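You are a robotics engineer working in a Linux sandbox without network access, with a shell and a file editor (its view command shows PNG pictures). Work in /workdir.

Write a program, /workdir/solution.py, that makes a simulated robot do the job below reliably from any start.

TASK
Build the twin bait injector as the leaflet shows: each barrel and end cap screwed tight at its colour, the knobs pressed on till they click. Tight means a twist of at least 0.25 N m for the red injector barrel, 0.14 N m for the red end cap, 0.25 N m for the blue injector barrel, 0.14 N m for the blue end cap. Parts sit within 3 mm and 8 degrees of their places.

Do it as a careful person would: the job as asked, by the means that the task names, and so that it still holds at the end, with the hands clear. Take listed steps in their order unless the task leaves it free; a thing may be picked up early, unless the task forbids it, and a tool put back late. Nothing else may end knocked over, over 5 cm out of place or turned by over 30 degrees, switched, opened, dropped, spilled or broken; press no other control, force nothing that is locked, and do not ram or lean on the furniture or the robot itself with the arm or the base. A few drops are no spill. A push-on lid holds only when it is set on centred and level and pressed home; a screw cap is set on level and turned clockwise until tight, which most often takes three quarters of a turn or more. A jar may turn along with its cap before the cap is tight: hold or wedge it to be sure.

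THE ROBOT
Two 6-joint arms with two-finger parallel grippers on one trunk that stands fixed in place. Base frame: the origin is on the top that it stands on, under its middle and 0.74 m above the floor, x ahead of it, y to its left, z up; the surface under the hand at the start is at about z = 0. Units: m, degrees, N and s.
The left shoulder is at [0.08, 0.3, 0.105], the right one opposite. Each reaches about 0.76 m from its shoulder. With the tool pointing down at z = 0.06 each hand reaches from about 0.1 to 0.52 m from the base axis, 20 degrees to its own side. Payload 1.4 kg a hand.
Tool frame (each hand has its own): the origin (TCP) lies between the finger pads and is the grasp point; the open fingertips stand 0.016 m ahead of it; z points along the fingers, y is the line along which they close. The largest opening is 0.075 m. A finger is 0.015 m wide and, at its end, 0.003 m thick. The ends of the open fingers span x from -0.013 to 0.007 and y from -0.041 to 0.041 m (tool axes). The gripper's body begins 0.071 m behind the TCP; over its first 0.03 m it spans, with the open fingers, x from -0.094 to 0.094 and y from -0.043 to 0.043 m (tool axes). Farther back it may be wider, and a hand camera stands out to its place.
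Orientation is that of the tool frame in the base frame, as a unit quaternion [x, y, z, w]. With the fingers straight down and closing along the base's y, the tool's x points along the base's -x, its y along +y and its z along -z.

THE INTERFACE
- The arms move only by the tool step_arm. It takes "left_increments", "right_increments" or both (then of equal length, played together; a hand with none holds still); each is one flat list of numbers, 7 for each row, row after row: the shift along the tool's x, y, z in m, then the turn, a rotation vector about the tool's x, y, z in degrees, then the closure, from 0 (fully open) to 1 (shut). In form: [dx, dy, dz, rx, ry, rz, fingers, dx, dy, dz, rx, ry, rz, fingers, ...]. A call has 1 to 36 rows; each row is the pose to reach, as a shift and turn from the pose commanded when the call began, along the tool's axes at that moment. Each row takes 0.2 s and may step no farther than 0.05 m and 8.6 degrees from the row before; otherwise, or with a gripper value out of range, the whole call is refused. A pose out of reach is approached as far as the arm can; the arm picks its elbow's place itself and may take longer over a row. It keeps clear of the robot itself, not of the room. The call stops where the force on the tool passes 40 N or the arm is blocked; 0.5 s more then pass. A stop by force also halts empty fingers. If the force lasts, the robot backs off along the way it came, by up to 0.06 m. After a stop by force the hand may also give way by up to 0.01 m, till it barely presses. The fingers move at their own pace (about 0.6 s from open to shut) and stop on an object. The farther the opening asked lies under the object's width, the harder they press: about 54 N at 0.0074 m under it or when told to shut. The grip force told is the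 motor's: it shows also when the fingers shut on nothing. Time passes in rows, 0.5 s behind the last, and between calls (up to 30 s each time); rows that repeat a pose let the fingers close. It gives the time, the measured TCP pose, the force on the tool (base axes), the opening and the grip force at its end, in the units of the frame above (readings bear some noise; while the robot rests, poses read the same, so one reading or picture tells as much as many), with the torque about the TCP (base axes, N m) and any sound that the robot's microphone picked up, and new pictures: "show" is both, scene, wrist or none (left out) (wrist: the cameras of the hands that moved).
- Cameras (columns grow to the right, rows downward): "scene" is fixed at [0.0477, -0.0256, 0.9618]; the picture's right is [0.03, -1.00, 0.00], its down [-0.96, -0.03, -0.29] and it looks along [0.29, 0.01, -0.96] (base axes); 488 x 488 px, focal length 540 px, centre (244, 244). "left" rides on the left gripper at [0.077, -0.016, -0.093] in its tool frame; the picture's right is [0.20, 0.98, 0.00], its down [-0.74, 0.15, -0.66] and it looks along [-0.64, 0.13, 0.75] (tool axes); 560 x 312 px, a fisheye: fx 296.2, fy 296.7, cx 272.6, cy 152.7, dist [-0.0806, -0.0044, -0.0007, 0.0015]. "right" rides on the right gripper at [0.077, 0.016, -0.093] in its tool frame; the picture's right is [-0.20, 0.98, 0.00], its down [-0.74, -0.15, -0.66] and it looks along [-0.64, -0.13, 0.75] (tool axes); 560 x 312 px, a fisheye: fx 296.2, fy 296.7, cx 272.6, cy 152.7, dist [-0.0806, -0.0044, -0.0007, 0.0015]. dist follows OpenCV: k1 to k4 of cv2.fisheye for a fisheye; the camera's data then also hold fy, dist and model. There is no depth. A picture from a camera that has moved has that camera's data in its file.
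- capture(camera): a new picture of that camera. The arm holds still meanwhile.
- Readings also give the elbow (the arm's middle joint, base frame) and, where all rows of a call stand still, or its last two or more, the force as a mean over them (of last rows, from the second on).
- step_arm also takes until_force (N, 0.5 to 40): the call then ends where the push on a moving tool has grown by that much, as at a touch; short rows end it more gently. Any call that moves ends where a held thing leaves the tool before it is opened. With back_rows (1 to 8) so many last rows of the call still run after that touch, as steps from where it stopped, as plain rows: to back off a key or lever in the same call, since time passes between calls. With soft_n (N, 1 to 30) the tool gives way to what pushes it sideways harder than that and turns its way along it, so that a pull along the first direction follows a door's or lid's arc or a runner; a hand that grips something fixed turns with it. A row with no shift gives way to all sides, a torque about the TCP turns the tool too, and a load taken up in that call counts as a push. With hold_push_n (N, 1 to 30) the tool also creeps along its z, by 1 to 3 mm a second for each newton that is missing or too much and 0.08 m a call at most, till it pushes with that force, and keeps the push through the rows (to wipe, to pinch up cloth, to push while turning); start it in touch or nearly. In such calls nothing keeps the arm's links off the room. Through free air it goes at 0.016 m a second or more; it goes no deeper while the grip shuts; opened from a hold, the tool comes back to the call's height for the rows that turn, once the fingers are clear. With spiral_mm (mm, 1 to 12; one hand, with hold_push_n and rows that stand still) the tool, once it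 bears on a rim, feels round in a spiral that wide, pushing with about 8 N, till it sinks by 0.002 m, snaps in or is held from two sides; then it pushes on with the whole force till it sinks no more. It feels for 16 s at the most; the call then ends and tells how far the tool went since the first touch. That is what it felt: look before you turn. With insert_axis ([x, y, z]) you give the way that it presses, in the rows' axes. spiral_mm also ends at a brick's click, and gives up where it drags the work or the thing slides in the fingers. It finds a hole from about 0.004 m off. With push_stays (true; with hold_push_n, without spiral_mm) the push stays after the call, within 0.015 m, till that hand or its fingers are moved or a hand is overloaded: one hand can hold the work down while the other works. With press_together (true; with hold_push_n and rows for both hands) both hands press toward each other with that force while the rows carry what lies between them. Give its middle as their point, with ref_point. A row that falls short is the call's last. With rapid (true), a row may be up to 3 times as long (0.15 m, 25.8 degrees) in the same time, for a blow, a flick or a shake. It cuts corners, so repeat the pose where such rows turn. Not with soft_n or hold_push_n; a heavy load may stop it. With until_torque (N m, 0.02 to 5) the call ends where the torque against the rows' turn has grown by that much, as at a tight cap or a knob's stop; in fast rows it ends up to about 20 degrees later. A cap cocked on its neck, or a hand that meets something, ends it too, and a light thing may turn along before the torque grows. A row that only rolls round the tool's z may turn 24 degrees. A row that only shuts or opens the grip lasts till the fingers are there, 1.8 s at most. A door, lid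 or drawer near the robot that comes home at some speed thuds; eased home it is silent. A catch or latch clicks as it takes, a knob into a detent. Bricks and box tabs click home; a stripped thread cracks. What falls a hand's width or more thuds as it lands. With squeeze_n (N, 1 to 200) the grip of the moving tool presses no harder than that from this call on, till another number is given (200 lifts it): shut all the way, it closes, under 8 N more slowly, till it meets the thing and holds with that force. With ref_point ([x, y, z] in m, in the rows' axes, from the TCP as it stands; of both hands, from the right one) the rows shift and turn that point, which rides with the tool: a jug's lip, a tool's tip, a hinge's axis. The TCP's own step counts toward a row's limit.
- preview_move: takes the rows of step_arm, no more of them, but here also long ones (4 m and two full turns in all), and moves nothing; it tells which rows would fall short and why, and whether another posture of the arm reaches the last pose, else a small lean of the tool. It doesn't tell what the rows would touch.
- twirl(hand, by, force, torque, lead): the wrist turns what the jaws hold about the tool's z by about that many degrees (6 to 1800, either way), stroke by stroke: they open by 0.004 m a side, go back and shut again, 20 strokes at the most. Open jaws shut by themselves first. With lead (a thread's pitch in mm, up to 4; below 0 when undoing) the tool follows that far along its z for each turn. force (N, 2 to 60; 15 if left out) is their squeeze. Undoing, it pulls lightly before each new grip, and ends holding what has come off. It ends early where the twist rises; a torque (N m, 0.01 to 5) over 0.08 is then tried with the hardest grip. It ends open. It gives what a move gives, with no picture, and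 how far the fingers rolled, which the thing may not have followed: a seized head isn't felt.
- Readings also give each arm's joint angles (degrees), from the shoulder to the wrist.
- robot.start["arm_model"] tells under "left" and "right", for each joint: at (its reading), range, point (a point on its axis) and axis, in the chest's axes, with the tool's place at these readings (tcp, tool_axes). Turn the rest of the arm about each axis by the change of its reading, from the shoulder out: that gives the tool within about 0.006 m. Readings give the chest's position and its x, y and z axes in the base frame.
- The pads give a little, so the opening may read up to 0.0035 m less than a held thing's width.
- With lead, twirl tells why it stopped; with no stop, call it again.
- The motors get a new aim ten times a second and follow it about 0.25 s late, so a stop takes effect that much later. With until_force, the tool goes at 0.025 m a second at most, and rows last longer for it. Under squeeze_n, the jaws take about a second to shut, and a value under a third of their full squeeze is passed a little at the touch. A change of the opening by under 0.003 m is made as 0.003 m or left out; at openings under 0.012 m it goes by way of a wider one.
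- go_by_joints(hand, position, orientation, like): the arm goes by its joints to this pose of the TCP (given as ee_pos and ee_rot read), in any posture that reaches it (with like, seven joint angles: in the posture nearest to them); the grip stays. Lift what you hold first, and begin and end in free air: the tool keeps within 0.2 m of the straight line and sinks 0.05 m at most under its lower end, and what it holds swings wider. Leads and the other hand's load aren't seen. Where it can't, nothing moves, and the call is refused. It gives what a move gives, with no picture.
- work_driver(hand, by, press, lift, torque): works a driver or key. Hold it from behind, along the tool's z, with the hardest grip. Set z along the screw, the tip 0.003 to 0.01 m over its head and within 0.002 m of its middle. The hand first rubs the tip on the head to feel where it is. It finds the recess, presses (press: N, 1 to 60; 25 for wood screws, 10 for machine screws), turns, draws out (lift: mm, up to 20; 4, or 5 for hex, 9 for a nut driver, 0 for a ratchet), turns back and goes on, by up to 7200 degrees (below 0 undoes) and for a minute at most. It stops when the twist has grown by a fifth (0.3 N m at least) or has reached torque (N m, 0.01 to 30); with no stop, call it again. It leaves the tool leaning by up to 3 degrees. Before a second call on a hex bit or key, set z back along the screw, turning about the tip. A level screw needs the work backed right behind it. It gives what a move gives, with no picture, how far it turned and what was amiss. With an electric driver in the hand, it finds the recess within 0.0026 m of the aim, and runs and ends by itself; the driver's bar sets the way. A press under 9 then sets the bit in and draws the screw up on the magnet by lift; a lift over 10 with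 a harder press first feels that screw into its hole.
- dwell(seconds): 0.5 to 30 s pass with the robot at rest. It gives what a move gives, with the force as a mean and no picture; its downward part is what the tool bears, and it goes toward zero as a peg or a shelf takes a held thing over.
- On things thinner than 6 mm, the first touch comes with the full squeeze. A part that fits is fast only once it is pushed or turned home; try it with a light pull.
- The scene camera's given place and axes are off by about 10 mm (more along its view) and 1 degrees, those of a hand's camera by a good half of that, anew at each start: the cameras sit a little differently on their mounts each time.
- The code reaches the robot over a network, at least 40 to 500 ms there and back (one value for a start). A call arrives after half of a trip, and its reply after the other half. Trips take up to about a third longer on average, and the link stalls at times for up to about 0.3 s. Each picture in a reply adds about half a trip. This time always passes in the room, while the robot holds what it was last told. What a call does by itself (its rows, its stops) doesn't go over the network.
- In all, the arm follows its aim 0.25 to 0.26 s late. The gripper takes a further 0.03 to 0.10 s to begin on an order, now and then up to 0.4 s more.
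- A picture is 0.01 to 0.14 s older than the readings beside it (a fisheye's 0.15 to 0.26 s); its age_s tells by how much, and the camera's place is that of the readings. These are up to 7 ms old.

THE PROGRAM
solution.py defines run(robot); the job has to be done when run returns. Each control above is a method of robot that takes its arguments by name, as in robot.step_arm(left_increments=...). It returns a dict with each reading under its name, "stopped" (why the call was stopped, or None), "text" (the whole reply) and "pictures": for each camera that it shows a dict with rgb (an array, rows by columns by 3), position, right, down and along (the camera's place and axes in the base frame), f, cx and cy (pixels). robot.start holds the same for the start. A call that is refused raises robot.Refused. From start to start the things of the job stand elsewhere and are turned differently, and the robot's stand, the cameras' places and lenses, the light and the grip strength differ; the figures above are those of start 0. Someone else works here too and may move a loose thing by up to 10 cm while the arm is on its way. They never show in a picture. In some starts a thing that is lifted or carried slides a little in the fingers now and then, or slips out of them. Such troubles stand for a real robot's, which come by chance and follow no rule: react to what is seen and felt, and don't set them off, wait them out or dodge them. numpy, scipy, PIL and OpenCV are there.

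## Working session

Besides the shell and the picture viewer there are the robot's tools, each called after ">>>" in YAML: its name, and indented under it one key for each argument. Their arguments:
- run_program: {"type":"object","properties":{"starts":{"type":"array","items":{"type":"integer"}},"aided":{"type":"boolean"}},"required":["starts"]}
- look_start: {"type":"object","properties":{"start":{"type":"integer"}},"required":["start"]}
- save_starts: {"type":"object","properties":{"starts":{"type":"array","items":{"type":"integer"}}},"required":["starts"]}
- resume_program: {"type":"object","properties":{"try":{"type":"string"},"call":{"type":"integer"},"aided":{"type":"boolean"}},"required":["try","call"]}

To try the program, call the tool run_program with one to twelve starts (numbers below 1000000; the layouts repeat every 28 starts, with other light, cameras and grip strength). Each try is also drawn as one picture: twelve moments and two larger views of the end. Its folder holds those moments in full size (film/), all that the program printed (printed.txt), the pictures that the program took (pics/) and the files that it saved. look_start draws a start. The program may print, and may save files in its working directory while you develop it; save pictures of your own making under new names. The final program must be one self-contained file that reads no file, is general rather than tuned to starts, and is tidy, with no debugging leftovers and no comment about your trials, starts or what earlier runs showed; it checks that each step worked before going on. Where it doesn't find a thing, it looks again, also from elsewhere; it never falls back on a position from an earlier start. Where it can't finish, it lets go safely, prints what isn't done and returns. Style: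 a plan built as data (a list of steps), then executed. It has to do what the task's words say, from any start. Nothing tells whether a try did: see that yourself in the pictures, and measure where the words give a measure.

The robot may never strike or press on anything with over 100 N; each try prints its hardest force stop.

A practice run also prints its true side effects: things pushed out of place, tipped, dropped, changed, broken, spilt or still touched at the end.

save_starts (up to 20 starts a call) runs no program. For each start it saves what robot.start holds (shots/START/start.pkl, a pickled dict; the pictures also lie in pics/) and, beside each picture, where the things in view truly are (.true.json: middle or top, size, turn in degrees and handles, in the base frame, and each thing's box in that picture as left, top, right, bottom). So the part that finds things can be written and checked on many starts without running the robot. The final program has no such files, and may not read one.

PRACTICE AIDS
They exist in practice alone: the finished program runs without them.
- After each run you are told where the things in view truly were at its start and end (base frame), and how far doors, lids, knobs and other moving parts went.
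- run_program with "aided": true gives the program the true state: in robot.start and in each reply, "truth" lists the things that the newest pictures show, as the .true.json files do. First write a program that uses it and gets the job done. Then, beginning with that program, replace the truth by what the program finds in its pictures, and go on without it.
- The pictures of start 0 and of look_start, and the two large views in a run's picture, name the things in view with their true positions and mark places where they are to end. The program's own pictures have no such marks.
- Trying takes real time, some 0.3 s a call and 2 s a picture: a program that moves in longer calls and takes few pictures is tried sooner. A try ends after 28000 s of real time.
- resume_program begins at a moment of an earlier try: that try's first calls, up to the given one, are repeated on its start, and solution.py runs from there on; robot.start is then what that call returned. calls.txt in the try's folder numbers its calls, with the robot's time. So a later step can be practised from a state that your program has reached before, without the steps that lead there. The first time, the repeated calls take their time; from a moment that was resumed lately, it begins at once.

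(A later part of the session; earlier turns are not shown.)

```bash
cd /workdir; cat src/i_bench.py
```

```text
# ---------------------------------------------------------------- what is known of the bench

PARK = np.array([20, 0, 85, 60, 0, 0.0])
SURVEY = np.array([[33, 5, 88, 70, -35, 110], [30, -25, 110, 85, -35, 110], [15, -10, 100, 70, -35, 110],
                   [-8, 5, 88, 85, -20, 45], [-22, 5, 88, 85, -20, 45], [-30, -10, 100, 85, 0, 0],
                   [-30, 5, 88, 85, 35, -110], [-10, 5, 88, 85, 35, -110], [5, -18, 105, 85, 35, -110],
                   [10, -10, 100, 85, 0, 0]], float)
LEANS = [(0, 0)] + [(lean, way) for lean in (20, 40, 60) for way in range(0, 360, 30)]
VIEW_TURNS = np.array([rz(way) @ ry(lean) @ rz(roll) @ DOWN for lean, way in LEANS for roll in range(0, 360, 20)])


def mirrored(q, side):
    return q * [side, 1, 1, 1, side, side]


def clear_of_fingers(points):
    """Whether points in a hand camera's frame are in its picture, above or beside the open fingers."""
    across, down = np.degrees(np.moveaxis(np.arcsin(unit(points)[..., :2]), -1, 0))
    return (points[..., 2] > 0) & (np.abs(across) < 45) & (-25 < down) & (down < np.where(np.abs(across) > 24, 16, -8))


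class Bench:
    """The arms, and what their cameras have shown of the things on the table."""

    def __init__(self, robot):
        self.calibration = Calibration()
        self.arms = {name: Arm(robot, name, self.calibration) for name in SIDES}
        self.arms["left"].mate, self.arms["right"].mate = self.arms["right"], self.arms["left"]
        self.parts = parts_list()
        self.fixed, self.clutter = [(MAST, np.eye(4))], np.zeros(EXTENT, np.float32)
        self.overview, self.sweeps, self.surveyed = [], 0, False

    @property
    def block(self):
        return self.calibration.landmark("block")

    def loose(self, *but):
        return [(part.kind.shape, part.pose) for part in self.parts.values() if part.pose is not None and part not in but]

    def things(self, *but):
        landmarks = [(LANDMARKS[name], self.calibration.landmark(name)) for name in sorted(self.calibration.known)
                     if name not in but]
        return self.fixed + landmarks + self.loose(*but)

    def obstacles(self, *but, beside=None):
        things = self.things(*but, *(arm.held for arm in self.arms.values()))
        return Obstacles(things + (beside.keep_out() if beside else []), self.clutter)

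    def ground(self):
        """What loose parts can rest on."""
        slabs = [(SLAB, self.calibration.landmark(f"{name} board")) for name in SIDES]
        fitted = [(part.kind.shape, part.pose) for part in self.parts.values() if part.fitted is not None]
        return Obstacles(slabs + [(BLOCK, self.block)] + fitted, 0 * self.clutter, widened=False)

    def wake(self):
        """Raises the hands and learns how each camera sits, from the fingers seen against the wall."""
        for arm in self.arms.values():
            arm.follow(arm.paced([arm.q, arm.q - [0, 10, 0, 0, 0, 0], np.array([arm.q[0], *PARK[1:]])]), rest=0)
            arm.aim, arm.tracked = mirrored(PARK, arm.side), False
            arm.retrack()
            for swing in (0, -12, 5, -25):
                arm.follow(arm.paced([arm.q, mirrored(PARK + [swing, 0, 0, 0, 0, 0], arm.side)]))
                if self.calibration.fit_fingers(arm.picture()) > 0.6:
                    break

    def sweep(self, arm):
        """Pictures of one side of the table; later sweeps keep higher, and differ from one another."""
        shots, higher = [], 0 if self.sweeps < 2 else 7 + 2 * (self.sweeps % 3)
        self.sweeps += 1
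        for q in mirrored(SURVEY - [0, 0, higher, 0, 0, 0], arm.side):
            arm.follow(arm.paced([arm.q, q]))
            shots.append(arm.picture())
        arm.follow(arm.paced([arm.q, mirrored(PARK, arm.side)]), rest=0)
        if arm.gains is None:
            casts = [cast for cast in map(table_cast, (shot.rgb for shot in shots)) if cast is not None]
            arm.gains = np.median(casts, 0) if casts else np.ones(3)
            for shot in shots:
                shot.rgb *= arm.gains
        for shot in shots:
            shot.settle(*self.calibration.place(shot, self.calibration.state))
        return shots

    def find_landmarks(self, names, shots):
        """Finds these landmarks anew; a place whose edges do not fit is passed over for the next best."""
        calibration, others = self.calibration, self.fixed + self.loose()
        for shot in shots:
            shot.ignore()
        allowed = {name: Obstacles(self.fixed, 0 * self.clutter).height(GRID, 16) == 0 for name in names}
        state, covariance = calibration.state.copy(), calibration.covariance.copy()
        for _ in range(4):
            calibration.state, calibration.covariance = state.copy(), covariance.copy()
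            for name in names:
                found = (seek_block(shots, allowed[name]) if name == "block"
                         else seek_board(shots, allowed[name], SIDES[name.split()[0]]))
                calibration.set_landmark(name, *found[1:], (12, 12, 5))
            shares = calibration.update(shots, others)
            doubtful = [name for name in names if sum(shares.get((shot, name), 0) > 0.6 for shot in shots) < 2]
            if not doubtful:
                return
            for name in doubtful:
                allowed[name] &= norm(GRID - calibration.landmark(name)[:2, 3]) > 30
        calibration.state, calibration.covariance = state, covariance
        calibration.known -= set(names)
        raise Failure(f"the {doubtful[0]} was not found")

    def survey(self):
        """Looks over the whole table for the first time."""
        shots = self.overview = [shot for arm in self.arms.values() for shot in self.sweep(arm)]
        self.find_landmarks(["left board", "right board"], shots)
        self.fixed = [(MAST, np.eye(4)), (LEAFLET, seek_leaflet(shots))]
        self.find_landmarks(["block"], shots)
        for part in self.parts.values():
            part.pose = None if part.home is None else self.calibration.landmark(f"{part.side} board") @ part.home
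        self.take_stock(shots)
        for kind in ("insert", "knob"):
            left, right = (self.parts[f"{kind} at {colour}"] for colour in ("red", "blue"))
            if (0 if left.pose is None else left.pose[1, 3]) < (0 if right.pose is None else right.pose[1, 3]):
                left.pose, right.pose = right.pose, left.pose
        self.surveyed = True

    def resurvey(self):
        """Looks over the table again and finds anew whatever is not where it was."""
        for arm in self.arms.values():
            self.park(arm)
        shots = self.overview = [shot for arm in self.arms.values() for shot in self.sweep(arm)]
        shares = self.calibration.update(shots, self.loose())
        for name in LANDMARKS:
            if name not in self.calibration.known or sum(shares.get((shot, name), 0) > 0.55 for shot in shots) < 2:
                before = self.calibration.landmark(name)
                self.find_landmarks([name], shots)
                for part in self.parts.values():
                    if part.pose is not None and LANDMARKS[name].distance(apply(inv(before), [*part.centre[:2], 10])) < 0:
                        part.pose = self.calibration.landmark(name) @ inv(before) @ part.pose
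        self.take_stock(shots)

    def take_stock(self, shots):
        """Finds the parts that are not yet fitted, and then what else is in the way."""
        missing = [part for part in self.parts.values() if part.fitted is None and not self.confirm(part, shots)]
        for part in missing:
            part.pose = None
        for part in missing:
            self.seek(part, shots)
        for shot in shots:
            shot.ignore()
        self.clutter = seek_clutter(shots, self.things())

    def lookalikes(self, part):
        """What else has the part's colour, and the leaflet, which has them all."""
        family = {"black": "dark", "grey": "pale"}
        things = self.things(part) + [(mark, self.block) for mark in BLOCK_MARKS]
        things += [(shape, self.calibration.landmark(f"{name} board")) for name, shape in SOCKETS.items()]
        wanted = family.get(part.kind.shape.colour, part.kind.shape.colour)
        return self.fixed + [(shape, pose) for shape, pose in things if family.get(shape.colour, shape.colour) == wanted]

    def confirm(self, part, shots, sigma=(2, 2, 1, 1, 1, 2), reaches=(3, 3, 2, 1.5)):
        """Whether the shots show the part about where it is thought to be; its pose is refined if so."""
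        if part.pose is None:
            return False
        for shot in shots:
            shot.ignore()
        shots = shots_of(part.centre, shots, 5) if len(shots) > 1 else shots
        pose, share = fit_pose(part.kind.shape, part.pose, shots, self.things(part), sigma, reaches)
        part.score = share
        if share > 0.4:
            part.pose = pose
        return share > 0.4

    def seek(self, part, shots, wrong=()):
        """Searches the shots for a part; its pose is None if it is not found."""
        walls = Obstacles([], self.clutter, widened=False)
        for shot in shots:
            shot.ignore(self.lookalikes(part))
            shot.mask = shot.mask * (walls.height(shot.footprints()) < 200)
        allowed = (GRID[..., 0] > 90) & (walls.distances(200) > 40)
        for place in wrong:
            allowed &= norm(GRID - place[:2]) > 10
        score, pose = seek_part(part.kind, shots, self.things(part), self.ground(), allowed)
        part.score = score
        part.pose = pose if score > 0.25 else None
        return part.pose is not None

    def look(self, arm):
        shot = arm.picture()
        if arm.held:
            arm.held.pose = arm.tool @ arm.grip
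        shot.shares = self.calibration.update([shot], self.loose() + arm.mate.hand())
        log("  look", {name: round(float(share), 2) for (_, name), share in shot.shares.items()}, self.calibration.state[self.calibration.index["block"]])
        for part in self.parts.values():
            if part.fitted is not None:
                part.pose = self.block @ part.fitted
        if arm.held:
            arm.held.pose = shot.tool @ arm.grip
        shot.ignore()
        return shot

    def arms_for(self, point):
        """The arms that may work at a point, the nearer one first."""
        return sorted((arm for arm in self.arms.values() if point[1] * arm.side > -170), key=lambda arm: -point[1] * arm.side)

    def park(self, arm):
        """Takes an arm to its resting place; with a wide berth of the other arm, if there is room for one."""
        goal = mirrored(PARK, arm.side)
        if np.abs(arm.aim - goal).max() > 3:
            try:
                arm.travel(goal, self.obstacles(beside=arm.mate), rest=0)
            except NoWay:
                arm.travel(goal, Obstacles(self.things(arm.held) + arm.mate.hand(), self.clutter), rest=0)

    def use(self, arm):
        """Gets the other arm out of this one's way."""
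        self.park(arm.mate)
        return arm

    def inspect(self, part):
        """Looks at a part from several sides until its pose is beyond doubt; gives the shots."""
        kind, shots, place = part.kind, [], part.centre
        arm = self.use(self.arms_for(place)[0])
        for slant in (50, 50, 20, 55, 40):
            shots.append(self.view(arm, place, 120 + kind.shape.radius, shots, [part], slant))
            shots[-1].ignore(self.lookalikes(part))
            if len(shots) > 1:
                fits = identify(kind, place, shots[-4:], self.things(part), self.ground(), [part.pose])
                merit, pose = fits[0]
                rival = max([other for other, odd in fits if angle_between(odd[:3, 2], pose[:3, 2]) > 25], default=0)
                log("inspect", part.name, len(shots), merit, rival, pose[:3, 3], angle_between(pose[:3, 2], UP), heading(pose[:3, 2]))
                if merit > 0.62 - 0.03 * len(shots) and merit - rival > 0.21 - 0.035 * len(shots):
                    part.pose = kind.levelled(pose)
                    return shots
                if merit < 0.25:
                    break
                place = apply(pose, kind.shape.centre)
        part.pose = None
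        return shots

    def locate(self, part):
        """Makes sure of where a part lies, and searches for it if it is not where it was."""
        shots, wrong = [], []
        for _ in range(5):
            if part.pose is None and not (shots and self.seek(part, shots, wrong)):
                self.resurvey()
                if not self.seek(part, self.overview, wrong[1:]):
                    continue
            wrong.append(part.centre)
            shots = self.inspect(part)
            if part.pose is not None:
                under = np.kron(norm(GRID - part.centre[:2]) < part.kind.shape.radius + 12, np.ones((CELL, CELL), bool))
                self.clutter[under & (self.clutter < 200)] = 0
                return
        raise Failure(f"the {part.name} was not found")

    def view(self, arm, point, distance, earlier=(), but=(), slant=40, heights=(0,)):
        """Takes a picture of a point from about this distance, and from another side than earlier shots.

        What is at the given heights over the point is kept in the picture too, as far as can be.
        """
        mount, obstacles = self.calibration.mount(arm.name), self.obstacles(beside=arm.mate)
        turns, aside, farther = (grid.ravel() for grid in np.meshgrid(np.arange(len(VIEW_TURNS)), (0, -25, 25), (1, 1.2, 1.5, 1.9)))
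        rays = apply(twist(np.outer(aside, [0, 0, 0, *mount[:3, 1]])), unit([0, 0, 60] - mount[:3, 3]))
        tools = VIEW_TURNS[turns]
        sights = -np.einsum("nij,nj->ni", tools[:, :3, :3], rays)
        eyes = point + sights * distance * farther[:, None]
        tools[:, :3, 3] = eyes - apply(tools, mount[:3, 3])
        q = arm.joints(tools)
        merit = (-distance * farther / 30 - np.abs(q - arm.q).max(1) / 60 - np.abs(aside) / 30
                 - np.abs(angle_between(sights, UP) - slant) / 12)
        merit += 5 * clear_of_fingers(apply(inv(tools @ mount), point + np.outer(heights, UP))).mean(1)
        if earlier:
            merit += np.min([np.minimum(angle_between(sights, shot.camera[:3, 3] - point), 65) for shot in earlier], 0) / 10
        if arm.mate.held:
            merit -= 6 * np.abs(sights @ arm.mate.tool[:3, 1]) ** 2
        order = np.flatnonzero(joint_room(q) > 4)
        order = order[np.argsort(-merit[order])]
        spots = point + 6 * np.vstack([np.eye(3), -np.eye(3)[:2]])
        screens = [(shape, inv(pose)) for shape, pose in self.things(*but) + arm.mate.hand()]

        def hidden(k):
            return max(shape.hides(apply(back, spots), apply(back, eyes[k]), start=0.06).sum() for shape, back in screens)

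        for most in (1, 3):
            roomy = (k for batch in np.array_split(order, len(order) // 40 + 1)
                     for k in batch[arm.room(q[batch], arm.cloud(), obstacles, 12) >= 11])
            for k in islice((k for k in roomy if hidden(k) <= most), 6):
                with suppress(NoWay):
                    arm.travel(q[k], obstacles)
                    return self.look(arm)
        raise NoWay("no free view was found")
```

```bash
cd /workdir; cat src/l_builder.py
```

```text
class Builder:
    """The skills that the plan's steps call on."""

    def __init__(self, robot):
        self.bench = Bench(robot)

    def look_around(self):
        self.bench.wake()
        self.bench.survey()

    def block_moves(self):
        """Ways to carry the block to a handy place with room around it, the best first."""
        bench = self.bench
        obstacles, start = bench.obstacles("block"), bench.calibration.pose_of("block")
        goals = np.array([(x, y, yaw) for x in range(180, 290, 15) for y in range(-45, 46, 15)
                          for yaw in (-108, -90, -72, 72, 90, 108)], float)
        poses = shift(*goals[:, :2].T) @ rz(goals[:, 2])
        cells = ((apply(poses, BLOCK_SKIN)[..., :2] - CORNER) // CELL).astype(int)
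        room = obstacles.distances(1)[cells[..., 0], cells[..., 1]].min(1)
        turns = wrap(goals[:, 2] - start[2])
        merits = (np.minimum(room, 70) / 10 - np.abs(goals[:, 0] - 225) / 40 - np.abs(goals[:, 1]) / 30
                  - np.abs(np.abs(goals[:, 2]) - 90) / 30 - np.abs(turns) / 90 - (goals[:, 2] > 0))
        order = np.argsort(-merits)
        for k in order[room[order] > 12][:60]:
            for height in (24, 45, 70):
                share = np.linspace(0, 1, int(max(norm(goals[k, :2] - start[:2]) / 12, abs(turns[k]) / 5)) + 4)
                share = (1 - np.cos(np.pi * share)) / 2
                x, y, yaw = (start + np.outer(share, [*goals[k, :2] - start[:2], turns[k]])).T
                way = shift(x, y, height) @ rz(yaw)
                if obstacles.clearance(apply(way, BLOCK_SKIN), 14).min() < 7:
                    continue
                for arm in bench.arms_for(start):
                    for grip in BLOCK_GRIPS:
                        q = arm.joints(np.concatenate([[bench.block], way, [poses[k]]]) @ grip)
                        if (joint_room(q).min() > 4 and q[:, 2].min() > 28
                                and arm.room(q, hand_cloud(arm.side, 66), obstacles, 8).min() >= 7):
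                            yield arm, grip, inv(bench.block) @ way, goals[k]

    def bring_block(self):
        """Sets the block down where both arms can work on it."""
        bench, calibration = self.bench, self.bench.calibration
        if not block_is_handy(*calibration.pose_of("block")):
            arm, grip, way, goal = next(self.block_moves(), [None] * 4)
            if arm is None:
                raise NoWay("no way to move the block was found")
            log("block", arm.name, calibration.pose_of("block"), goal, way[0, 2, 3])
            bench.use(arm).opening = 66
            arm.travel(arm.joints(shift(z=60) @ bench.block @ grip), bench.obstacles())
            self.watch_block(arm)
            arm.glide(shift(z=6) @ bench.block @ grip, rest=0)
            arm.settle(bench.block @ grip, 1.5, 2)
            arm.jaws(0, 200)
            if abs(arm.width - BLOCK_WIDTH) > 5:
                raise Failure("the block was not gripped")
            tools = bench.block @ way @ grip
            lift = shift(z=np.linspace(-way[0, 2, 3], 0, 8))
            carried = np.concatenate([lift @ tools[0], tools, lift[::-1] @ tools[-1], np.repeat(lift[:1] @ tools[-1], 4, 0)])
            bearing = np.interp(np.arange(len(carried)), [-1, 3, len(carried) - 6, len(carried) - 1], [0, 1, 1, 0])
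            calibration.set_landmark("block", *goal, (6, 6, 4))
            try:
                arm.follow(arm.joints(carried), force=BLOCK_WEIGHT * np.outer(bearing, UP))
            except Failure:
                arm.glide(shift(z=grip[2, 3] - arm.tool[2, 3]) @ arm.tool, step=5)
                raise
            log("  set down", untwist(inv(shift(*goal[:2]) @ rz(goal[2]) @ grip) @ arm.tool))
            arm.jaws(66)
            arm.rise(90, rest=4)
            self.watch_block(arm)
            if not block_is_handy(*calibration.pose_of("block")):
                raise Failure("the block did not get to its place")

    def watch_block(self, arm):
        """Takes a picture in which the block has to be where it is thought to be."""
        shot = self.bench.look(arm)
        if shot.shares.get((shot, "block"), 0) < 0.55:
            raise Failure("the block is not where it was")
        return shot

    def take(self, part, transfer):
        bench, kind, arm = self.bench, part.kind, self.bench.use(transfer.arm)
        tool, planned, arm.opening = transfer.start @ inv(transfer.grip), part.pose, transfer.opening
        top = apply(part.pose, kind.rim)[:, 2].max()
        arm.travel(arm.joints(arm.raised(tool, max(top + 32 - tool[2, 3], 30))), bench.obstacles())
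        if not bench.confirm(part, [bench.look(arm)], (2, 2, 0.8, 1, 1, 2), (6, 3, 2, 1.5)):
            raise Failure(f"the {part.name} is not where it was")
        part.pose = kind.levelled(part.pose)
        log("take", part.name, part.score, untwist(kind.motion(planned, part.pose))[3:], part.centre - apply(planned, kind.shape.centre))
        tool = kind.motion(planned, part.pose) @ tool
        (self.pinch_wall if kind.name == "ring" else self.grasp)(arm, part, tool)
        log("  gripped", arm.width, arm.force, transfer.width, untwist(inv(transfer.grip) @ arm.grip))
        if not -5 < arm.width - transfer.width < 3 or arm.force < 1:
            raise Failure(f"the {part.name} was not gripped")
        arm.held, arm.held_width, part.handled = part, arm.width, True
        if kind.name == "ring":
            arm.hoist(4)
        self.lift_out(arm)
        self.watch_held(arm, [bench.look(arm)])

    def lift_out(self, arm):
        """Lifts the held part off whatever it stands on or sits in."""
        part = arm.held
        place = (inv(self.bench.block @ part.seat) @ arm.tool @ arm.grip)[:3, 3]
        engaged = HANDLING[part.kind.name].entry + 12 - place[2] if norm(place[:2]) < 15 else 0
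        arm.rise(arm.tool[2, 3] + max(engaged, 35), step=6, rest=4)

    def grasp(self, arm, part, tool):
        arm.glide(shift(z=6) @ tool, step=6, rest=0)
        arm.settle(tool, 1.0, 4)
        arm.grip = between_fingers(inv(arm.tool) @ part.pose, part.kind)
        arm.jaws(0, HANDLING[part.kind.name].squeeze)

    def pinch_wall(self, arm, part, tool):
        """Lowers the fingers astride a ring's wall till they touch down, and closes them on it."""
        arm.glide(shift(z=9) @ tool, step=6, rest=0)
        arm.settle(tool, 0.7, 6, 3)
        arm.dip(5.5)
        arm.grip = inv(tool) @ part.pose
        arm.jaws(RING_WALL - 2.1, HANDLING["ring"].squeeze)

    def watch_held(self, arm, shots):
        """Measures how the held part sits in the fingers."""
        part, tool = arm.held, arm.tool
        doubt = (1.5, 0.7, 2, 4, 4, 0.5) if part.kind.name == "ring" else (1.3, 0.5, 1.3, 0.5, 2.5, 0.5)
        pose, share = refit_pose(part.kind.shape, tool @ arm.grip, shots, self.bench.things(part) + arm.hand(), doubt, tool[:3, :3])
        log("  held", share, untwist(inv(arm.grip) @ inv(tool) @ pose))
        if share < 0.4:
            raise Failure(f"the {part.name} is not seen in the fingers")
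        part.pose, arm.grip = pose, inv(tool) @ pose

    def carry(self, arm, station):
        """Brings the held part over a station; gives the pose for it there and the opening to let it go with."""
        width = arm.width + 1
        for higher in (0, 2, 4):
            raised = station.moved_to(shift(z=higher) @ station.pose)
            _, pose, opening = raised.best(arm.grip, width, raised.promise(arm.grip[None], np.array([width]))[0], 0.3)
            if pose is not None:
                hover = shift(z=station.rise - higher) @ pose @ inv(arm.grip)
                arm.travel(arm.joints(arm.raised(hover, 15)), station.obstacles, rest=0)
                arm.glide(hover, step=5)
                return pose, opening
        raise NoWay(f"the {arm.held.name} cannot be set down with this grip")

    def let_go(self, arm, opening):
        part, part.pose = arm.held, arm.tool @ arm.grip
        arm.jaws(opening)
        arm.held = None
        arm.rise(max(arm.tool[2, 3], apply(part.pose, part.kind.rim)[:, 2].max()) + 32, step=6, rest=4)

    def set_down(self, arm, station):
        pose, opening = self.carry(arm, station)
        with suppress(Failure):
            self.watch_held(arm, [self.bench.look(arm)])
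        arm.glide(shift(z=6) @ pose @ inv(arm.grip), step=5)
        arm.glide(shift(z=-1.5) @ pose @ inv(arm.grip), step=2, push=1)
        self.let_go(arm, opening)

    def sight(self, arm, part, height=None):
        """Pictures of a part at the block from both hands, brought in line with the parts that it goes onto.

        With a height, the free hand first finds a place from which it sees the part so far above its seat.
        """
        bench, watcher = self.bench, arm.mate
        guides = [bench.parts[name] for name in part.guides]
        shots = [bench.look(arm)]
        if height is not None:
            ends = apply(bench.block @ part.seat, [[x * (not part.kind.round), 0, height] for x in (-BOSS_X, BOSS_X)])
            with suppress(NoWay):
                shots.append(bench.view(watcher, ends[np.argmax(ends[:, 1] * watcher.side)], 190, shots, [part, *guides], 65,
                                        (-70, -45, -20, 20)))
        if len(shots) < 2:
            shots.append(bench.look(watcher))
        found = any(shot.shares.get((shot, "block"), 0) > 0.55 for shot in shots)
        for shot in shots if guides else ():
            fits = [fit_pose(guide.kind.shape, guide.pose, [shot], bench.things(guide) + arm.hand() + watcher.hand(),
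                             (0.8, 0.8, 0.5, 0.2, 0.2, 0.1), (3, 2, 1.5), slack=0.01) for guide in guides]
            errors = [pose[:3, 3] - guide.pose[:3, 3] for guide, (pose, share) in zip(guides, fits) if share > 0.4]
            log("  guides", np.array([share for _, share in fits]), errors, round(shot.shares.get((shot, "block"), 0), 2))
            if errors:
                shot.settle(*shift(*-np.mean(errors, 0)) @ np.array([shot.tool, shot.camera]))
                found = True
        if not found:
            raise Failure("the block is not where it was")
        return shots

    def line_up(self, arm, station):
        """Brings the held part over its seat and measures its grip; gives the descent and the opening to let go with."""
        part = arm.held
        pose, opening = self.carry(arm, station)
        descent = Descent(self.bench, arm, pose)
        self.watch_held(arm, self.sight(arm, part, HANDLING[part.kind.name].entry + 8))
        return descent, opening

    def pass_gate(self, descent, gate):
        """Lowers the held part through a tight fit by sight; where it lands on the rim, it tries around."""
        arm, play = descent.arm, HANDLING[descent.part.kind.name].play
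        arm.glide(descent.tool(gate + 8), step=4, rest=0)
        for attempt in range(10):
            descent.settle(gate, 1.0, 1, 3.5)
            self.watch_held(arm, self.sight(arm, descent.part))
            descent.aside = apply(rz(137 * attempt), [play * np.clip(attempt - 1, 0, 4) ** 0.5, 0, 0])[:2]
            descent.settle(gate, 0.45 * play, 7, 3.5)
            arm.dip(descent.height - gate + 5, arm.grip[:3, 3])
            log("  dipped", gate, descent.height - gate, untwist(inv(descent.tool(descent.height)) @ arm.tool))
            if descent.height < gate - 2.5:
                return
            self.bench.calibration.loosen("block", (0.3, 0.3, 0.2))
        raise Failure(f"the {descent.part.name} does not go into its place")

    def insert(self, descent):
        handling = HANDLING[descent.part.kind.name]
        if handling.entry > handling.gates[0]:
            descent.settle(handling.entry, 1.5, 3, 4)
        for gate in handling.gates:
            self.pass_gate(descent, gate)
        descent.arm.glide(descent.tool(handling.drop), step=3, push=1)
        log("  lowered", descent.height - handling.drop, untwist(inv(descent.tool(descent.height)) @ descent.arm.tool))

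    def press_home(self, descent):
        """Presses the held part down ever harder; true once it is heard to click."""
        arm, clicked = descent.arm, False
        arm.jaws(0, 200)
        for force in (6, 12, 16, 20, 24, 28, 32):
            arm.follow([arm.joints(descent.tool(descent.height - 1))], rest=3, force=-force * UP)
            clicked = any(sound in arm.reply.get("heard", "") for sound in ("snap", "click"))
            log("  press", force, descent.height, arm.reply.get("heard"))
            if clicked:
                break
        arm.play([arm.q + arm.loading(arm.q, 0 * UP)] * 3)
        return clicked

    def hang(self, descent):
        """Centres a ring over its boss, as low as the finger inside it clears the insert."""
        arm = descent.arm

        def lowest():
            return INSERT_TOP + 2.8 - apply(descent.tool(0), FINGERTIPS)[2]

        arm.glide(descent.tool(lowest() + 7), step=4, rest=0)
        descent.settle(lowest() + 2, 1.0, 1, 0)
        self.watch_held(arm, self.sight(arm, descent.part))
        descent.settle(lowest(), 0.4, 9, 0)

    def seated(self, part, arm, proud=0.0):
        """Whether the part is seen on its seat, at most so much too high; where it is seen is noted."""
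        bench = self.bench
        bench.calibration.loosen("block", (0.5, 0.5, 0.3))
        for height in (None, part.kind.shape.centre[2]):
            part.fitted, part.pose = part.seat @ shift(z=proud), bench.block @ part.seat @ shift(z=proud)
            shots = self.sight(arm, part, height)
            hands = arm.hand() + arm.mate.hand()
            pose, share = refit_pose(part.kind.shape, part.pose, shots, bench.things(part) + hands, (0.7, 0.7, 2, 2, 2, 1))
            off = inv(bench.block @ part.seat) @ pose
            log("check", part.name, share, untwist(off), truth_of(part))
            if share > 0.45 and norm(off[:2, 3]) < 2 and -2 < off[2, 3] < proud + 1.7 and angle_between(off[:3, 2], UP) < 4.5:
                part.fitted = part.seat @ shift(z=np.clip(off[2, 3], 0, proud))
                break
            part.fitted = None
        part.pose = pose if share > 0.45 else None
        bench.use(arm)
        return part.fitted is not None

    def press_ring(self, arm, part):
        """Pushes a ring that sits askew on its boss down, with the fingers astride the boss."""
        bench = self.bench
        axis = (bench.block @ part.seat)[:2, 3]
        tools = shift(*axis, BOSS_TOP + 17) @ rz(heading(part.pose[:3, 2]) + np.array([90, -90, 60, -60, 120, -120])) @ DOWN
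        tool = tools[np.argmax(joint_room(arm.joints(tools)) > 4)]
        arm.opening = 28
        arm.travel(arm.joints(shift(z=20) @ tool), bench.obstacles(part))
        bench.look(arm)
        arm.settle(tool, 0.6, 6, 8)
        arm.glide(shift(z=BODY_TOP + 4 - BOSS_TOP) @ tool, step=2, push=1.5)
        log("   pressed", (arm.tool - tool)[:3, 3])
        arm.rise(INSERT_TOP + 35, step=6, rest=4)

    def best_thread(self, part):
        """The way of turning a part that gives the longest strokes."""
        threads = []
        for arm in self.bench.arms_for(part.centre):
            with suppress(NoWay):
                threads.append(Thread(self.bench, arm, part))
        if not threads:
            raise NoWay(f"no hand has room to turn the {part.name}")
        return max(threads, key=lambda thread: thread.last - thread.first + 0.8 * part.centre[1] * thread.arm.side)

    def screw(self, name, twist):
        """Turns a part clockwise, stroke by stroke, until it withstands the twist."""
        bench, part, turned, tight = self.bench, self.bench.parts[name], 0, False
        thread = self.best_thread(part)
        arm = bench.use(thread.arm)
        log("screw", part.name, arm.name, thread.first, thread.last, thread.easiest)
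        arm.opening = thread.width + 11
        arm.travel(arm.joints(arm.raised(thread.tools(thread.first), 35)), thread.obstacles)
        self.watch_block(arm)
        arm.glide(thread.tools(thread.first), step=5)
        while turned < 1800 and not tight:
            thread.grip(thread.first, 25)
            free = thread.stroke()
            turned += max(thread.roll - thread.first, 45)
            log("  stroke", free, thread.roll, turned, untwist(inv(thread.tools(thread.roll)) @ arm.tool))
            thread.release()
            if not free:
                thread.grip(thread.easiest, 200)
                tight = thread.tighten(twist)
                arm.play([arm.q] * 2)
                thread.release()
        arm.rise(arm.tool[2, 3] + 45, step=6, rest=4)
        if not (self.seated(part, arm) and tight):
            raise Failure(f"the {name} is not screwed home")

    def fetch(self, name):
        """Gets a part into a hand in a grip that serves to fit it; gives the transfer."""
        part = self.bench.parts[name]
        for _ in range(5):
            self.bench.locate(part)
            transfer = plan_transfer(self.bench, part)
            log("plan", name, transfer.arm.name, transfer.merit, transfer.sink.watch, transfer.sink.pose[:3, 3], untwist(transfer.grip))
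            self.take(part, transfer)
            if transfer.sink.watch:
                return transfer
            self.set_down(transfer.arm, transfer.sink)
        raise Failure(f"the {name} could not be turned the right way")

    def fit(self, name):
        """Puts a part on its seat, unless an earlier try has left it there."""
        bench, part = self.bench, self.bench.parts[name]
        kind, proud, last_seen = part.kind.name, HANDLING[part.kind.name].proud, part.pose
        if part.handled and (last_seen is None or norm(last_seen[:2, 3] - (bench.block @ part.seat)[:2, 3]) < 8):
            seat = apply(bench.block @ part.seat, part.kind.shape.centre)
            arm = bench.use(bench.arms_for(seat)[0])
            bench.view(arm, seat, 170, but=[part], heights=(0, -40))
            if self.seated(part, arm, proud):
                return
        transfer = self.fetch(name)
        arm = transfer.arm
        descent, opening = self.line_up(arm, transfer.sink)
        (self.hang if kind == "ring" else self.insert)(descent)
        clicked = kind == "knob" and self.press_home(descent)
        self.let_go(arm, opening)
        if self.seated(part, arm, proud) or clicked and self.seated(part, arm, 2):
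            return
        if kind == "ring":
            self.mend_ring(arm, part)
        if part.fitted is None:
            raise Failure(f"the {name} does not sit in its place")

    def mend_ring(self, arm, part):
        """A ring that is not down on its seat may stick askew on the boss, or cling to a finger."""
        if part.pose is not None and norm(part.centre[:2] - (self.bench.block @ part.seat)[:2, 3]) < 4:
            self.press_ring(arm, part)
            self.seated(part, arm)
        else:
            arm.jaws(RING_WALL - 2.1, HANDLING["ring"].squeeze)
            if arm.still_holds():
                arm.held, part.pose = part, arm.tool @ arm.grip

    def put_aside(self, arm):
        """Sets the held part down on the bare table."""
        part, obstacles = arm.held, self.bench.obstacles(beside=arm.mate)
        for tilt in (0, 90, 180):
            for spot in free_spots(arm, obstacles, 3):
                for way in range(0, 360, 45 if tilt == 90 else 360 if part.kind.round else 60):
                    slack = 15 if tilt == 90 else HANDLING[part.kind.name].slack
                    with suppress(NoWay):
                        return self.set_down(arm, Station(arm, part.kind, resting(part.kind, spot, way, tilt), obstacles, slack=slack))
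        raise NoWay(f"no place was found for the {part.name}")

    def clear_hands(self):
        """Empties the hands safely and takes them away from the work."""
        for arm in self.bench.arms.values():
            if arm.held and not arm.still_holds():
                arm.held.pose, arm.held = None, None
            if arm.held:
                self.lift_out(arm)
            else:
                arm.jaws(max(arm.opening, arm.width + 10))
                arm.rise(min(arm.tool[2, 3] + 70, 215), step=6, rest=4)
        for arm in sorted(self.bench.arms.values(), key=lambda arm: arm.held is not None):
            if arm.held:
                self.put_aside(arm)
            self.bench.park(arm)

    def recover(self):
        """Starts afresh after a mishap."""
        self.clear_hands()
        if self.bench.surveyed:
            self.bench.resurvey()
```

```bash
cd /workdir; cat src/g_arm.py src/k_skills.py src/m_plan.py
```

```text
# ---------------------------------------------------------------- moving an arm

OPEN = 75.0
STIFFNESS = np.radians([80, 80, 80, 10, 10, 10])
LAG = np.array([0.42, 1.0, 0.92, 0.72, 0.6, 0.54])
RUN_IN = np.array([0.7, 1.3, -0.7, 0.7, -0.7, 0.7])
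SWINGING = np.array([True, False, False, False, True, True])
SHOULDER = np.eye(6)[1]
FINGERTIPS = np.array([0, 0, 15.0])
HIGH_POSTURES = np.array([[0, 85, 60], [-20, 100, 60], [15, 60, 70], [-25, 90, 30], [10, 70, 30]], float)


class Arm:
    """One arm, commanded by its joint angles.

    The joints are soft and have friction, so the aim that the motors hold is tracked apart from
    the reading q, and runs ahead of the wanted path by the lag that the friction causes.
    """

    def __init__(self, robot, name, calibration):
        self.robot, self.name, self.side, self.calibration = robot, name, SIDES[name], calibration
        self.read(robot.start)
        self.aim, self.opening = self.q.copy(), OPEN
        self.trim = np.array([0.13, 0, -0.3, 0, -0.05, 0.04])
        self.held = self.grip = self.held_width = self.gains = self.mate = None
        self.tracked = False

    def read(self, reply):
        """Takes the joint angles from a reply, sharpened by the finer readings of tool and elbow."""
        told = {key: np.array(reply[f"{self.name}_{key}"]) for key in ("joint angles", "ee_pos", "ee_rot", "elbow")}
        q = (told["joint angles"][[0, 1, 3, 4, 5, 6]] - [0, 0, 0, 0, 90, 0]) * [-self.side, 1, 1, 1, self.side, self.side]
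        tool = frame(Rotation.from_quat(told["ee_rot"]).as_matrix(), told["ee_pos"] * 1000)
        frames = chain(self.side, q + 0.01 * np.vstack([np.zeros(6), np.eye(6)]))
        misfit = np.hstack([untwist(inv(tool) @ frames[-1]) / [0.12, 0.12, 0.12, 0.06, 0.06, 0.06],
                            (frames[2][:, :3, 3] - told["elbow"] * 1000) / 0.15])
        slope = (misfit[1:] - misfit[0]) / 0.01
        self.q = q - np.linalg.solve(slope @ slope.T + np.eye(6) / 0.05 ** 2, slope @ misfit[0])
        self.width = reply[f"{self.name}_gripper_width"] * 1000
        self.force, self.reply = reply[f"{self.name}_grasp_force"], reply

    @property
    def tool(self):
        return self.calibration.tool(self.name, self.q, self.aim - self.q)

    def joints(self, tool):
        return self.calibration.joints(self.name, tool)

    def play(self, aims, **options):
        """Sends joint aims, a fifth of a second apart; steps that are too long are split."""
        rows, last = [], self.aim
        for aim in aims:
            step = untwist(inv(forward(self.side, last)) @ forward(self.side, aim))
            count = int(max(norm(step[:3]) / 44, norm(step[3:]) / 8, np.abs(aim - last).max() / 12)) + 1
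            rows += [last + (aim - last) * (k + 1) / count for k in range(count)]
            last = aim
        for first in range(0, len(rows), 36):
            batch = np.array(rows[first:first + 36])
            steps = untwist(inv(forward(self.side, self.aim)) @ forward(self.side, batch)) / [1000, 1000, 1000, 1, 1, 1]
            increments = np.column_stack([steps, np.full(len(batch), 1 - self.opening / OPEN)])
            self.read(self.robot.step_arm(**{f"{self.name}_increments": increments.ravel().tolist()}, **options))
            self.aim = batch[-1]
            reason = self.reply["stopped"] or ("out of reach" in self.reply["text"] and f"the {self.name} arm fell short")
            if reason:
                self.lose_track(self.reply)
                raise (Slip if "left the tool" in reason else Resistance if "torque grew" in reason else Failure)(reason)

    def lose_track(self, reply):
        """After a stop the motors of both arms aim at about where they are."""
        for arm in (self, self.mate):
            arm.read(reply)
            arm.aim, arm.tracked = arm.q.copy(), False

    def retrack(self):
        """Makes the motors' aim known again, if it is not, by a short move in free air."""
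        if not self.tracked:
            tool = forward(self.side, self.aim)
            self.read(self.robot.go_by_joints(hand=self.name, position=(tool[:3, 3] / 1000).tolist(),
                                              orientation=Rotation.from_matrix(tool[:3, :3]).as_quat().tolist()))
            self.tracked = True

    def jaws(self, opening, squeeze=None):
        self.opening = float(np.clip(opening, 0, OPEN))
        for _ in range(4):
            with suppress(Slip):
                return self.play([self.aim] * 2, **({"squeeze_n": squeeze} if squeeze else {}))
            log("   (jaws slip)", self.width)

    def still_holds(self):
        self.jaws(self.opening)
        return self.width > max(self.held_width - 4, self.opening + 0.4)

    def loading(self, q, force, torque=(0, 0, 0), point=(0, 0, 8)):
        """The extra aim that makes the arm exert a torque, and a force at a point of the tool's frame."""
        q = q + self.calibration.joint_error(self.name, q, 0.0, self.calibration.state)
        point = apply(forward(self.side, q), point)
        return joint_torques(self.side, q, point, np.asarray(force, float), np.asarray(torque, float)) / STIFFNESS

    def lead(self, path):
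        """The aims that drag the joints along a path against their friction."""
        aims, reached, sense = [], self.q.copy(), np.zeros(6)
        for q, ahead in zip(path, list(path[1:]) + [path[-1]]):
            moving = np.abs(ahead - reached) > 0.12
            sense = np.where(moving, np.sign(ahead - reached), sense)
            reached = np.where(moving, ahead, reached)
            aims.append(q + sense * LAG)
        return np.array(aims)

    def follow(self, path, rest=4, force=(0, 0, 0), **options):
        """Moves through joint readings while it exerts a force, and comes to rest."""
        if not len(path) or joint_room(np.array(path)).min() <= min(joint_room(self.q) - 1, 0):
            raise NoWay(f"out of the {self.name} arm's reach")
        aims = list(self.lead(path) + self.loading(np.array(path), force))
        self.play(aims + aims[-1:] * rest, **options)

    def line(self, tool, step=8.0):
        """Joint readings along the straight line to a tool pose, slower toward its end."""
        start = self.tool
        spin = untwist(inv(start) @ tool)[3:]
        count = int(max(norm(tool[:3, 3] - start[:3, 3]) / step, norm(spin) * 1.6 / step)) + 2
        share = np.sin(np.linspace(0, 1.35, count + 1)[1:, None]) / np.sin(1.35)
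        poses = start @ twist(share * [0, 0, 0, *spin])
        poses[:, :3, 3] += share * (tool[:3, 3] - start[:3, 3])
        return self.joints(poses)

    def glide(self, tool, step=8.0, rest=4, push=0.0):
        self.follow(self.line(tool, step), rest, -push * UP)

    def arc(self, point):
        """How a point of the tool's frame moves for one degree of the shoulder alone."""
        shoulder = chain(self.side, self.q)[1]
        return np.radians(np.cross(shoulder[:3, 1], apply(self.tool, point) - shoulder[:3, 3]))

    def settle(self, tool, within, tries, above=0.0, point=FINGERTIPS):
        """Comes to rest so far above a pose that the shoulder alone can lower a point to its place in it.

        The joints stick and slip, but end alike if each takes the same short run. That run is
        repeated, by the joints that are off, until the point is within the given distance.
        """
        goal, running = self.joints(tool) + SHOULDER * above / self.arc(point)[2], np.ones(6, bool)
        if not joint_room(np.array([goal, goal - RUN_IN])).min() > 0:
            raise NoWay(f"out of the {self.name} arm's reach")
        for _ in range(tries):
            lag = np.sign(RUN_IN) * LAG
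            back, end = goal - RUN_IN - lag, goal + lag + self.trim
            rows = [np.where(SHOULDER, back, self.q), back, back, back, *np.linspace(end - RUN_IN, end, 4), *[end] * 4]
            self.play(np.where(running, rows, self.aim))
            self.trim = np.clip(self.trim + 0.4 * running * (goal - self.joints(self.tool)), -0.5, 0.5)
            error, arc = apply(self.tool, point) - apply(tool, point), self.arc(point)
            outward, across, _ = apply(rz(-self.q[0]), error - arc * error[2] / arc[2])
            log("  settle", np.array([outward, across, error[2] - above]), self.trim)
            running = np.where(SWINGING, abs(across) > within, abs(outward) > within or abs(error[2] - above) > 1.3)
            if not running.any():
                return

    def dip(self, depth, point=FINGERTIPS):
        """Lowers a point by the shoulder alone, with the other joints braced for a light touch."""
        braced = np.where(SWINGING, self.aim, self.q + self.loading(self.q, -2.5 * UP))
        aims = [np.where(SHOULDER, self.q + LAG - share * depth / self.arc(point)[2], braced) for share in (0.3, 0.65, 1)]
        self.play(aims + aims[-1:] * 4)

    def hoist(self, height):
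        """Lifts the fingertips a little by the shoulder alone."""
        self.play([np.where(SHOULDER, self.q - LAG + height / self.arc(FINGERTIPS)[2], self.aim)] * 4)

    def raised(self, tool, rise):
        """The pose so much higher, leaning outward as far as the arm needs to reach it."""
        outward = rz(heading(tool[:3, 3] - [60, 300 * self.side, 0]))
        pivot = shift(*tool[:3, 3]) @ outward
        poses = shift(z=rise) @ pivot @ ry(-np.arange(0, 60, 2.0)) @ inv(pivot) @ tool
        room = joint_room(self.joints(poses))
        return poses[np.argmax(np.minimum(room, 2.5))]

    def rise(self, height, step=10.0, rest=0):
        """Goes straight up to a height of the tool, leaning outward where it has to."""
        tool = self.tool
        rises = np.linspace(0, height - tool[2, 3], int(max(height - tool[2, 3], 0) / step) + 3)[1:]
        if rises[-1] > 1:
            path = self.joints(np.array([self.raised(tool, rise) for rise in rises]))
            self.follow(path[np.cumprod(joint_room(path) > 0) > 0], rest)

    def cloud(self):
        """Points on the hand and on what it holds, in the tool's frame."""
        if self.held:
            return np.vstack([hand_cloud(self.side, self.width), apply(self.grip, self.held.kind.skin)])
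        return hand_cloud(self.side, self.opening)

    def hand(self):
        """The shapes of the hand, for what they hide from the other camera."""
        return [(BODIES[self.side], self.tool)] + fingers_at(self.tool, self.width)

    def keep_out(self):
        """The space around and above this arm that the other arm stays out of."""
        frames = chain(self.side, self.q)
        return [(shape, shift(z=500) @ frames[link]) for link, shape in KEEP_OUT.items()]

    def room(self, q, cloud, obstacles, headroom):
        """The sideways room of hand and arm at each of these joint readings."""
        hand = obstacles.clearance(apply(self.calibration.tool(self.name, q), cloud), headroom)
        return np.minimum(hand, obstacles.clearance(link_cloud(self.side, q), 10))

    def route(self, goal, obstacles):
        """Joint readings that lead to the goal through free air, by way of raised postures if need be."""
        def high(q, posture, share):
            return q + share * (np.array([q[0], *posture, q[4] / 2, q[5]]) - q)

        cloud, ends = self.cloud(), np.array([self.q, goal])
        if joint_room(goal) <= 0:
            raise NoWay(f"out of the {self.name} arm's reach")
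        routes = [[]] + [[high(ends.mean(0), posture, share)] for posture in HIGH_POSTURES for share in (0.3, 0.6, 1)]
        routes += [[high(ends[0], posture, first), high(ends[1], posture, second)] for posture in HIGH_POSTURES
                   for first in (0.3, 0.6, 1) for second in (0.3, 0.6, 1)]
        paths = sorted((self.paced([ends[0], *vias, ends[1]]) for vias in routes), key=len)
        for headroom, margin in ((22, 16), (12, 11), (6, 7), (3, 4)):
            for path in paths:
                dense = np.concatenate([np.linspace(a, b, 3)[1:] for a, b in zip([self.q, *path], path)])
                places = forward(self.side, dense)[:, :3, 3]
                out = np.minimum(*(norm(places - places[k]) + 2 * norm(dense - dense[k]) for k in (0, -1)))
                care = ramp(out, 10, 70)
                room = self.room(dense, cloud, obstacles, (headroom * care)[:, None])
                if np.all(room >= margin * care - 0.5) and joint_room(dense).min() > min(joint_room(ends).min() - 1, 2):
                    return path
        raise NoWay(f"no free way for the {self.name} arm")

    def paced(self, vias):
        """Rows through the via points that start and end gently."""
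        fine = np.concatenate([np.linspace(a, b, 21)[1:] for a, b in zip(vias, vias[1:])])
        fine = np.vstack([vias[0], fine])
        poses = forward(self.side, fine)
        steps = untwist(inv(poses[:-1]) @ poses[1:])
        effort = np.max([norm(steps[:, :3]) / 40, norm(steps[:, 3:]) / 7.4, np.abs(np.diff(fine, axis=0)).max(1) / 10], 0)
        effort = np.concatenate([[0], np.cumsum(effort + 1e-6)])
        pace = np.ones(int(effort[-1] + 2.5))
        pace[0], pace[-2:] = 0.5, (0.6, 0.25)
        marks = np.cumsum(pace) / pace.sum() * effort[-1]
        return np.column_stack([np.interp(marks, effort, column) for column in fine.T])

    def travel(self, goal, obstacles, rest=4):
        self.retrack()
        path = self.route(goal, obstacles)
        self.follow(np.clip(path, LOWER + 0.01, UPPER - 0.01), rest)

    def picture(self):
        picture = self.robot.capture(camera=self.name)["pictures"][self.name]
        return Shot(picture, self.name, self.aim, self.width, np.ones(3) if self.gains is None else self.gains)


# ---------------------------------------------------------------- handling

BLOCK_WEIGHT, BLOCK_WIDTH = 11.0, 48.5
BLOCK_SKIN = skin(BLOCK.solids[:2], 8.0)
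SCREWING = {"barrel": (32.7, 77.0), "cap": (41.6, 16.0)}
BLOCK_GRIPS = np.array([shift(17, 0, 28) @ DOWN, shift(-17, 0, 28) @ DOWN @ rz(180)])


def block_is_handy(x, y, yaw):
    return 165 < x < 300 and abs(y) < 60 and abs(abs(wrap(yaw)) - 90) < 30


def between_fingers(grip, kind):
    """The grip once the closing fingers have centred the part and squared it to their faces."""
    middle = apply(grip, kind.shape.centre)
    axis = unit(grip[:3, 2] * [1, 0, 1])
    across = np.array([0, 1 if kind.round else np.sign(grip[1, 1]), 0])
    return frame(np.transpose([np.cross(across, axis), across, axis]), middle * [1, 0, 1]) @ shift(*-kind.shape.centre)


class Descent:
    """The line along which a held part goes down to its seat, in the spin of a given pose."""

    def __init__(self, bench, arm, pose):
        self.bench, self.arm, self.part = bench, arm, arm.held
        self.spin = inv(self.seat) @ pose
        self.spin[2, 3], self.aside = 0, np.zeros(2)

    @property
    def seat(self):
        return self.bench.block @ self.part.seat

    @property
    def height(self):
        return (inv(self.seat) @ self.arm.tool @ self.arm.grip)[2, 3]

    def tool(self, height):
        return self.seat @ shift(*self.aside, height) @ self.spin @ inv(self.arm.grip)

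    def settle(self, height, within, tries, above):
        self.arm.settle(self.tool(height), within, tries, above, self.arm.grip[:3, 3])


class Thread:
    """The poses of a hand that turns a part about the axis of its seat, by their clockwise roll."""

    def __init__(self, bench, arm, part):
        self.bench, self.arm, self.part = bench, arm, part
        self.width, self.height, self.aside = *SCREWING[part.kind.name], 0.0
        self.obstacles = bench.obstacles(part, *(bench.parts[name] for name in part.guides))
        rolls = np.arange(-129, 130, 3.0)
        q = arm.joints(self.tools(rolls))
        sound = joint_room(q) > 8
        sound[sound] = arm.room(q[sound], hand_cloud(arm.side, self.width + 11), self.obstacles, 4) >= 7
        run = max((run[sound[run]] for run in np.split(np.arange(len(rolls)), np.flatnonzero(~sound))), key=len)
        if len(run) < 15:
            raise NoWay(f"the {arm.name} hand has no room to turn the {part.name}")
        self.first, self.last = rolls[run[[0, -1]]]
        self.easiest = np.clip(0, self.first, self.last - 20)

    @property
    def axis(self):
        place = (self.bench.block @ self.part.seat)[:3, 3]
        return shift(*place) @ rz(heading(place - [60, 300 * self.arm.side, 0]))

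    @property
    def roll(self):
        return -heading(-(inv(self.axis) @ self.arm.tool)[:3, 0])

    def tools(self, rolls):
        return self.axis @ rz(-np.asarray(rolls)) @ shift(self.aside, 0, self.height) @ DOWN

    def path(self, roll):
        return self.arm.joints(self.tools(np.linspace(self.roll, roll, int(abs(roll - self.roll) / 7.2) + 3)[1:]))

    def release(self):
        self.arm.jaws(self.width + 11)
        self.arm.retrack()

    def grip(self, roll, squeeze):
        """Rolls the open fingers round the part and closes them on it."""
        arm, self.aside = self.arm, 0.0
        arm.follow(self.path(roll), rest=3)
        self.bench.calibration.loosen("block", (0.5, 0.5, 0.4))
        self.bench.look(arm)
        if norm(arm.tool[:3, 3] - self.tools(roll)[:3, 3]) > 1.5:
            arm.settle(self.tools(roll), 1.0, 3)
        arm.jaws(0, squeeze)
        if not -4 < arm.width - self.width < 2:
            raise Failure(f"the {self.part.name} was not gripped for turning")
        self.aside = (rz(self.roll) @ inv(self.axis) @ arm.tool)[0, 3]

    def stroke(self):
        """Turns the part as far as the hand can; false if the twist rises first."""
        try:
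            self.arm.follow(self.path(self.roll + 2.5), rest=1, force=-2 * UP)
            self.arm.follow(self.path(self.last), rest=0, force=-2 * UP, until_torque=0.13)
        except (Resistance, Slip):
            return False
        return True

    def tighten(self, twist):
        """Leans on the part and strains the wrist to well over this twist; true if the part withstands it."""
        arm, borne = self.arm, []
        for share in (1.2, 1.8) + (2.4,) * 6:
            here, ahead = arm.joints(self.tools(self.roll + np.array([0, 5])))
            with suppress(Slip):
                arm.play([here + np.clip((ahead - here) / 0.15, -1, 1) * LAG + arm.loading(here, -10 * UP, -share * twist * UP)] * 3)
            if not arm.tracked:
                break
            borne.append((arm.q[5] - arm.aim[5] - LAG[5]) * STIFFNESS[5] / twist)
            log("   tighten", share, borne[-1], self.roll, arm.reply[arm.name + "_ft_torque"], arm.reply["text"].split("chest axes")[1][62:])
            if sum(np.array(borne) > 1.7) >= 2:
                break
        return sum(np.array(borne) > 1.35) >= 2


# ---------------------------------------------------------------- the plan

Step = namedtuple("Step", "skill arguments")
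MOST_TRIES = 6

PLAN = [
    Step("look_around", ()),
    Step("bring_block", ()),
    Step("fit", ("insert at red",)),
    Step("fit", ("insert at blue",)),
    Step("fit", ("ring at red",)),
    Step("fit", ("ring at blue",)),
    Step("fit", ("red barrel",)),
    Step("screw", ("red barrel", 0.25)),
    Step("fit", ("blue barrel",)),
    Step("screw", ("blue barrel", 0.25)),
    Step("fit", ("brace",)),
    Step("fit", ("rod at red",)),
    Step("fit", ("rod at blue",)),
    Step("fit", ("red cap",)),
    Step("screw", ("red cap", 0.14)),
    Step("fit", ("blue cap",)),
    Step("screw", ("blue cap", 0.14)),
    Step("fit", ("link",)),
    Step("fit", ("knob at red",)),
    Step("fit", ("knob at blue",)),
    Step("clear_hands", ()),
]


def title(step):
    return " ".join([step.skill.replace("_", " "), *step.arguments[:1]])


def execute(plan, builder):
    """Does the steps in order, each until it has worked or has failed too often; gives those left undone."""
    done, failures, shaken = set(), Counter(), False
    while len(done) < len(plan):
        step = next(step for step in plan if step not in done)
        if failures[step] >= MOST_TRIES:
            break
        try:
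            if shaken:
                builder.recover()
            log("STEP", title(step))
            getattr(builder, step.skill)(*step.arguments)
            done.add(step)
            shaken = False
            checkpoint(builder, title(step))
        except Exception as trouble:
            print(f"{title(step)}: {trouble}")
            log("TROUBLE", title(step), repr(trouble)[:200], "" if isinstance(trouble, Failure) else traceback.format_exc()[-900:])
            failures[step] += 1
            shaken = True
            if step.skill == "screw":
                done.discard(Step("fit", step.arguments[:1]))
    return [step for step in plan if step not in done]


def run(robot):
    builder = Builder(robot)
    undone = execute(PLAN, builder)
    if undone:
        with suppress(Exception):
            builder.clear_hands()
        print("Not done:", "; ".join(map(title, undone)))
    else:
        print("The injector is built.")
```

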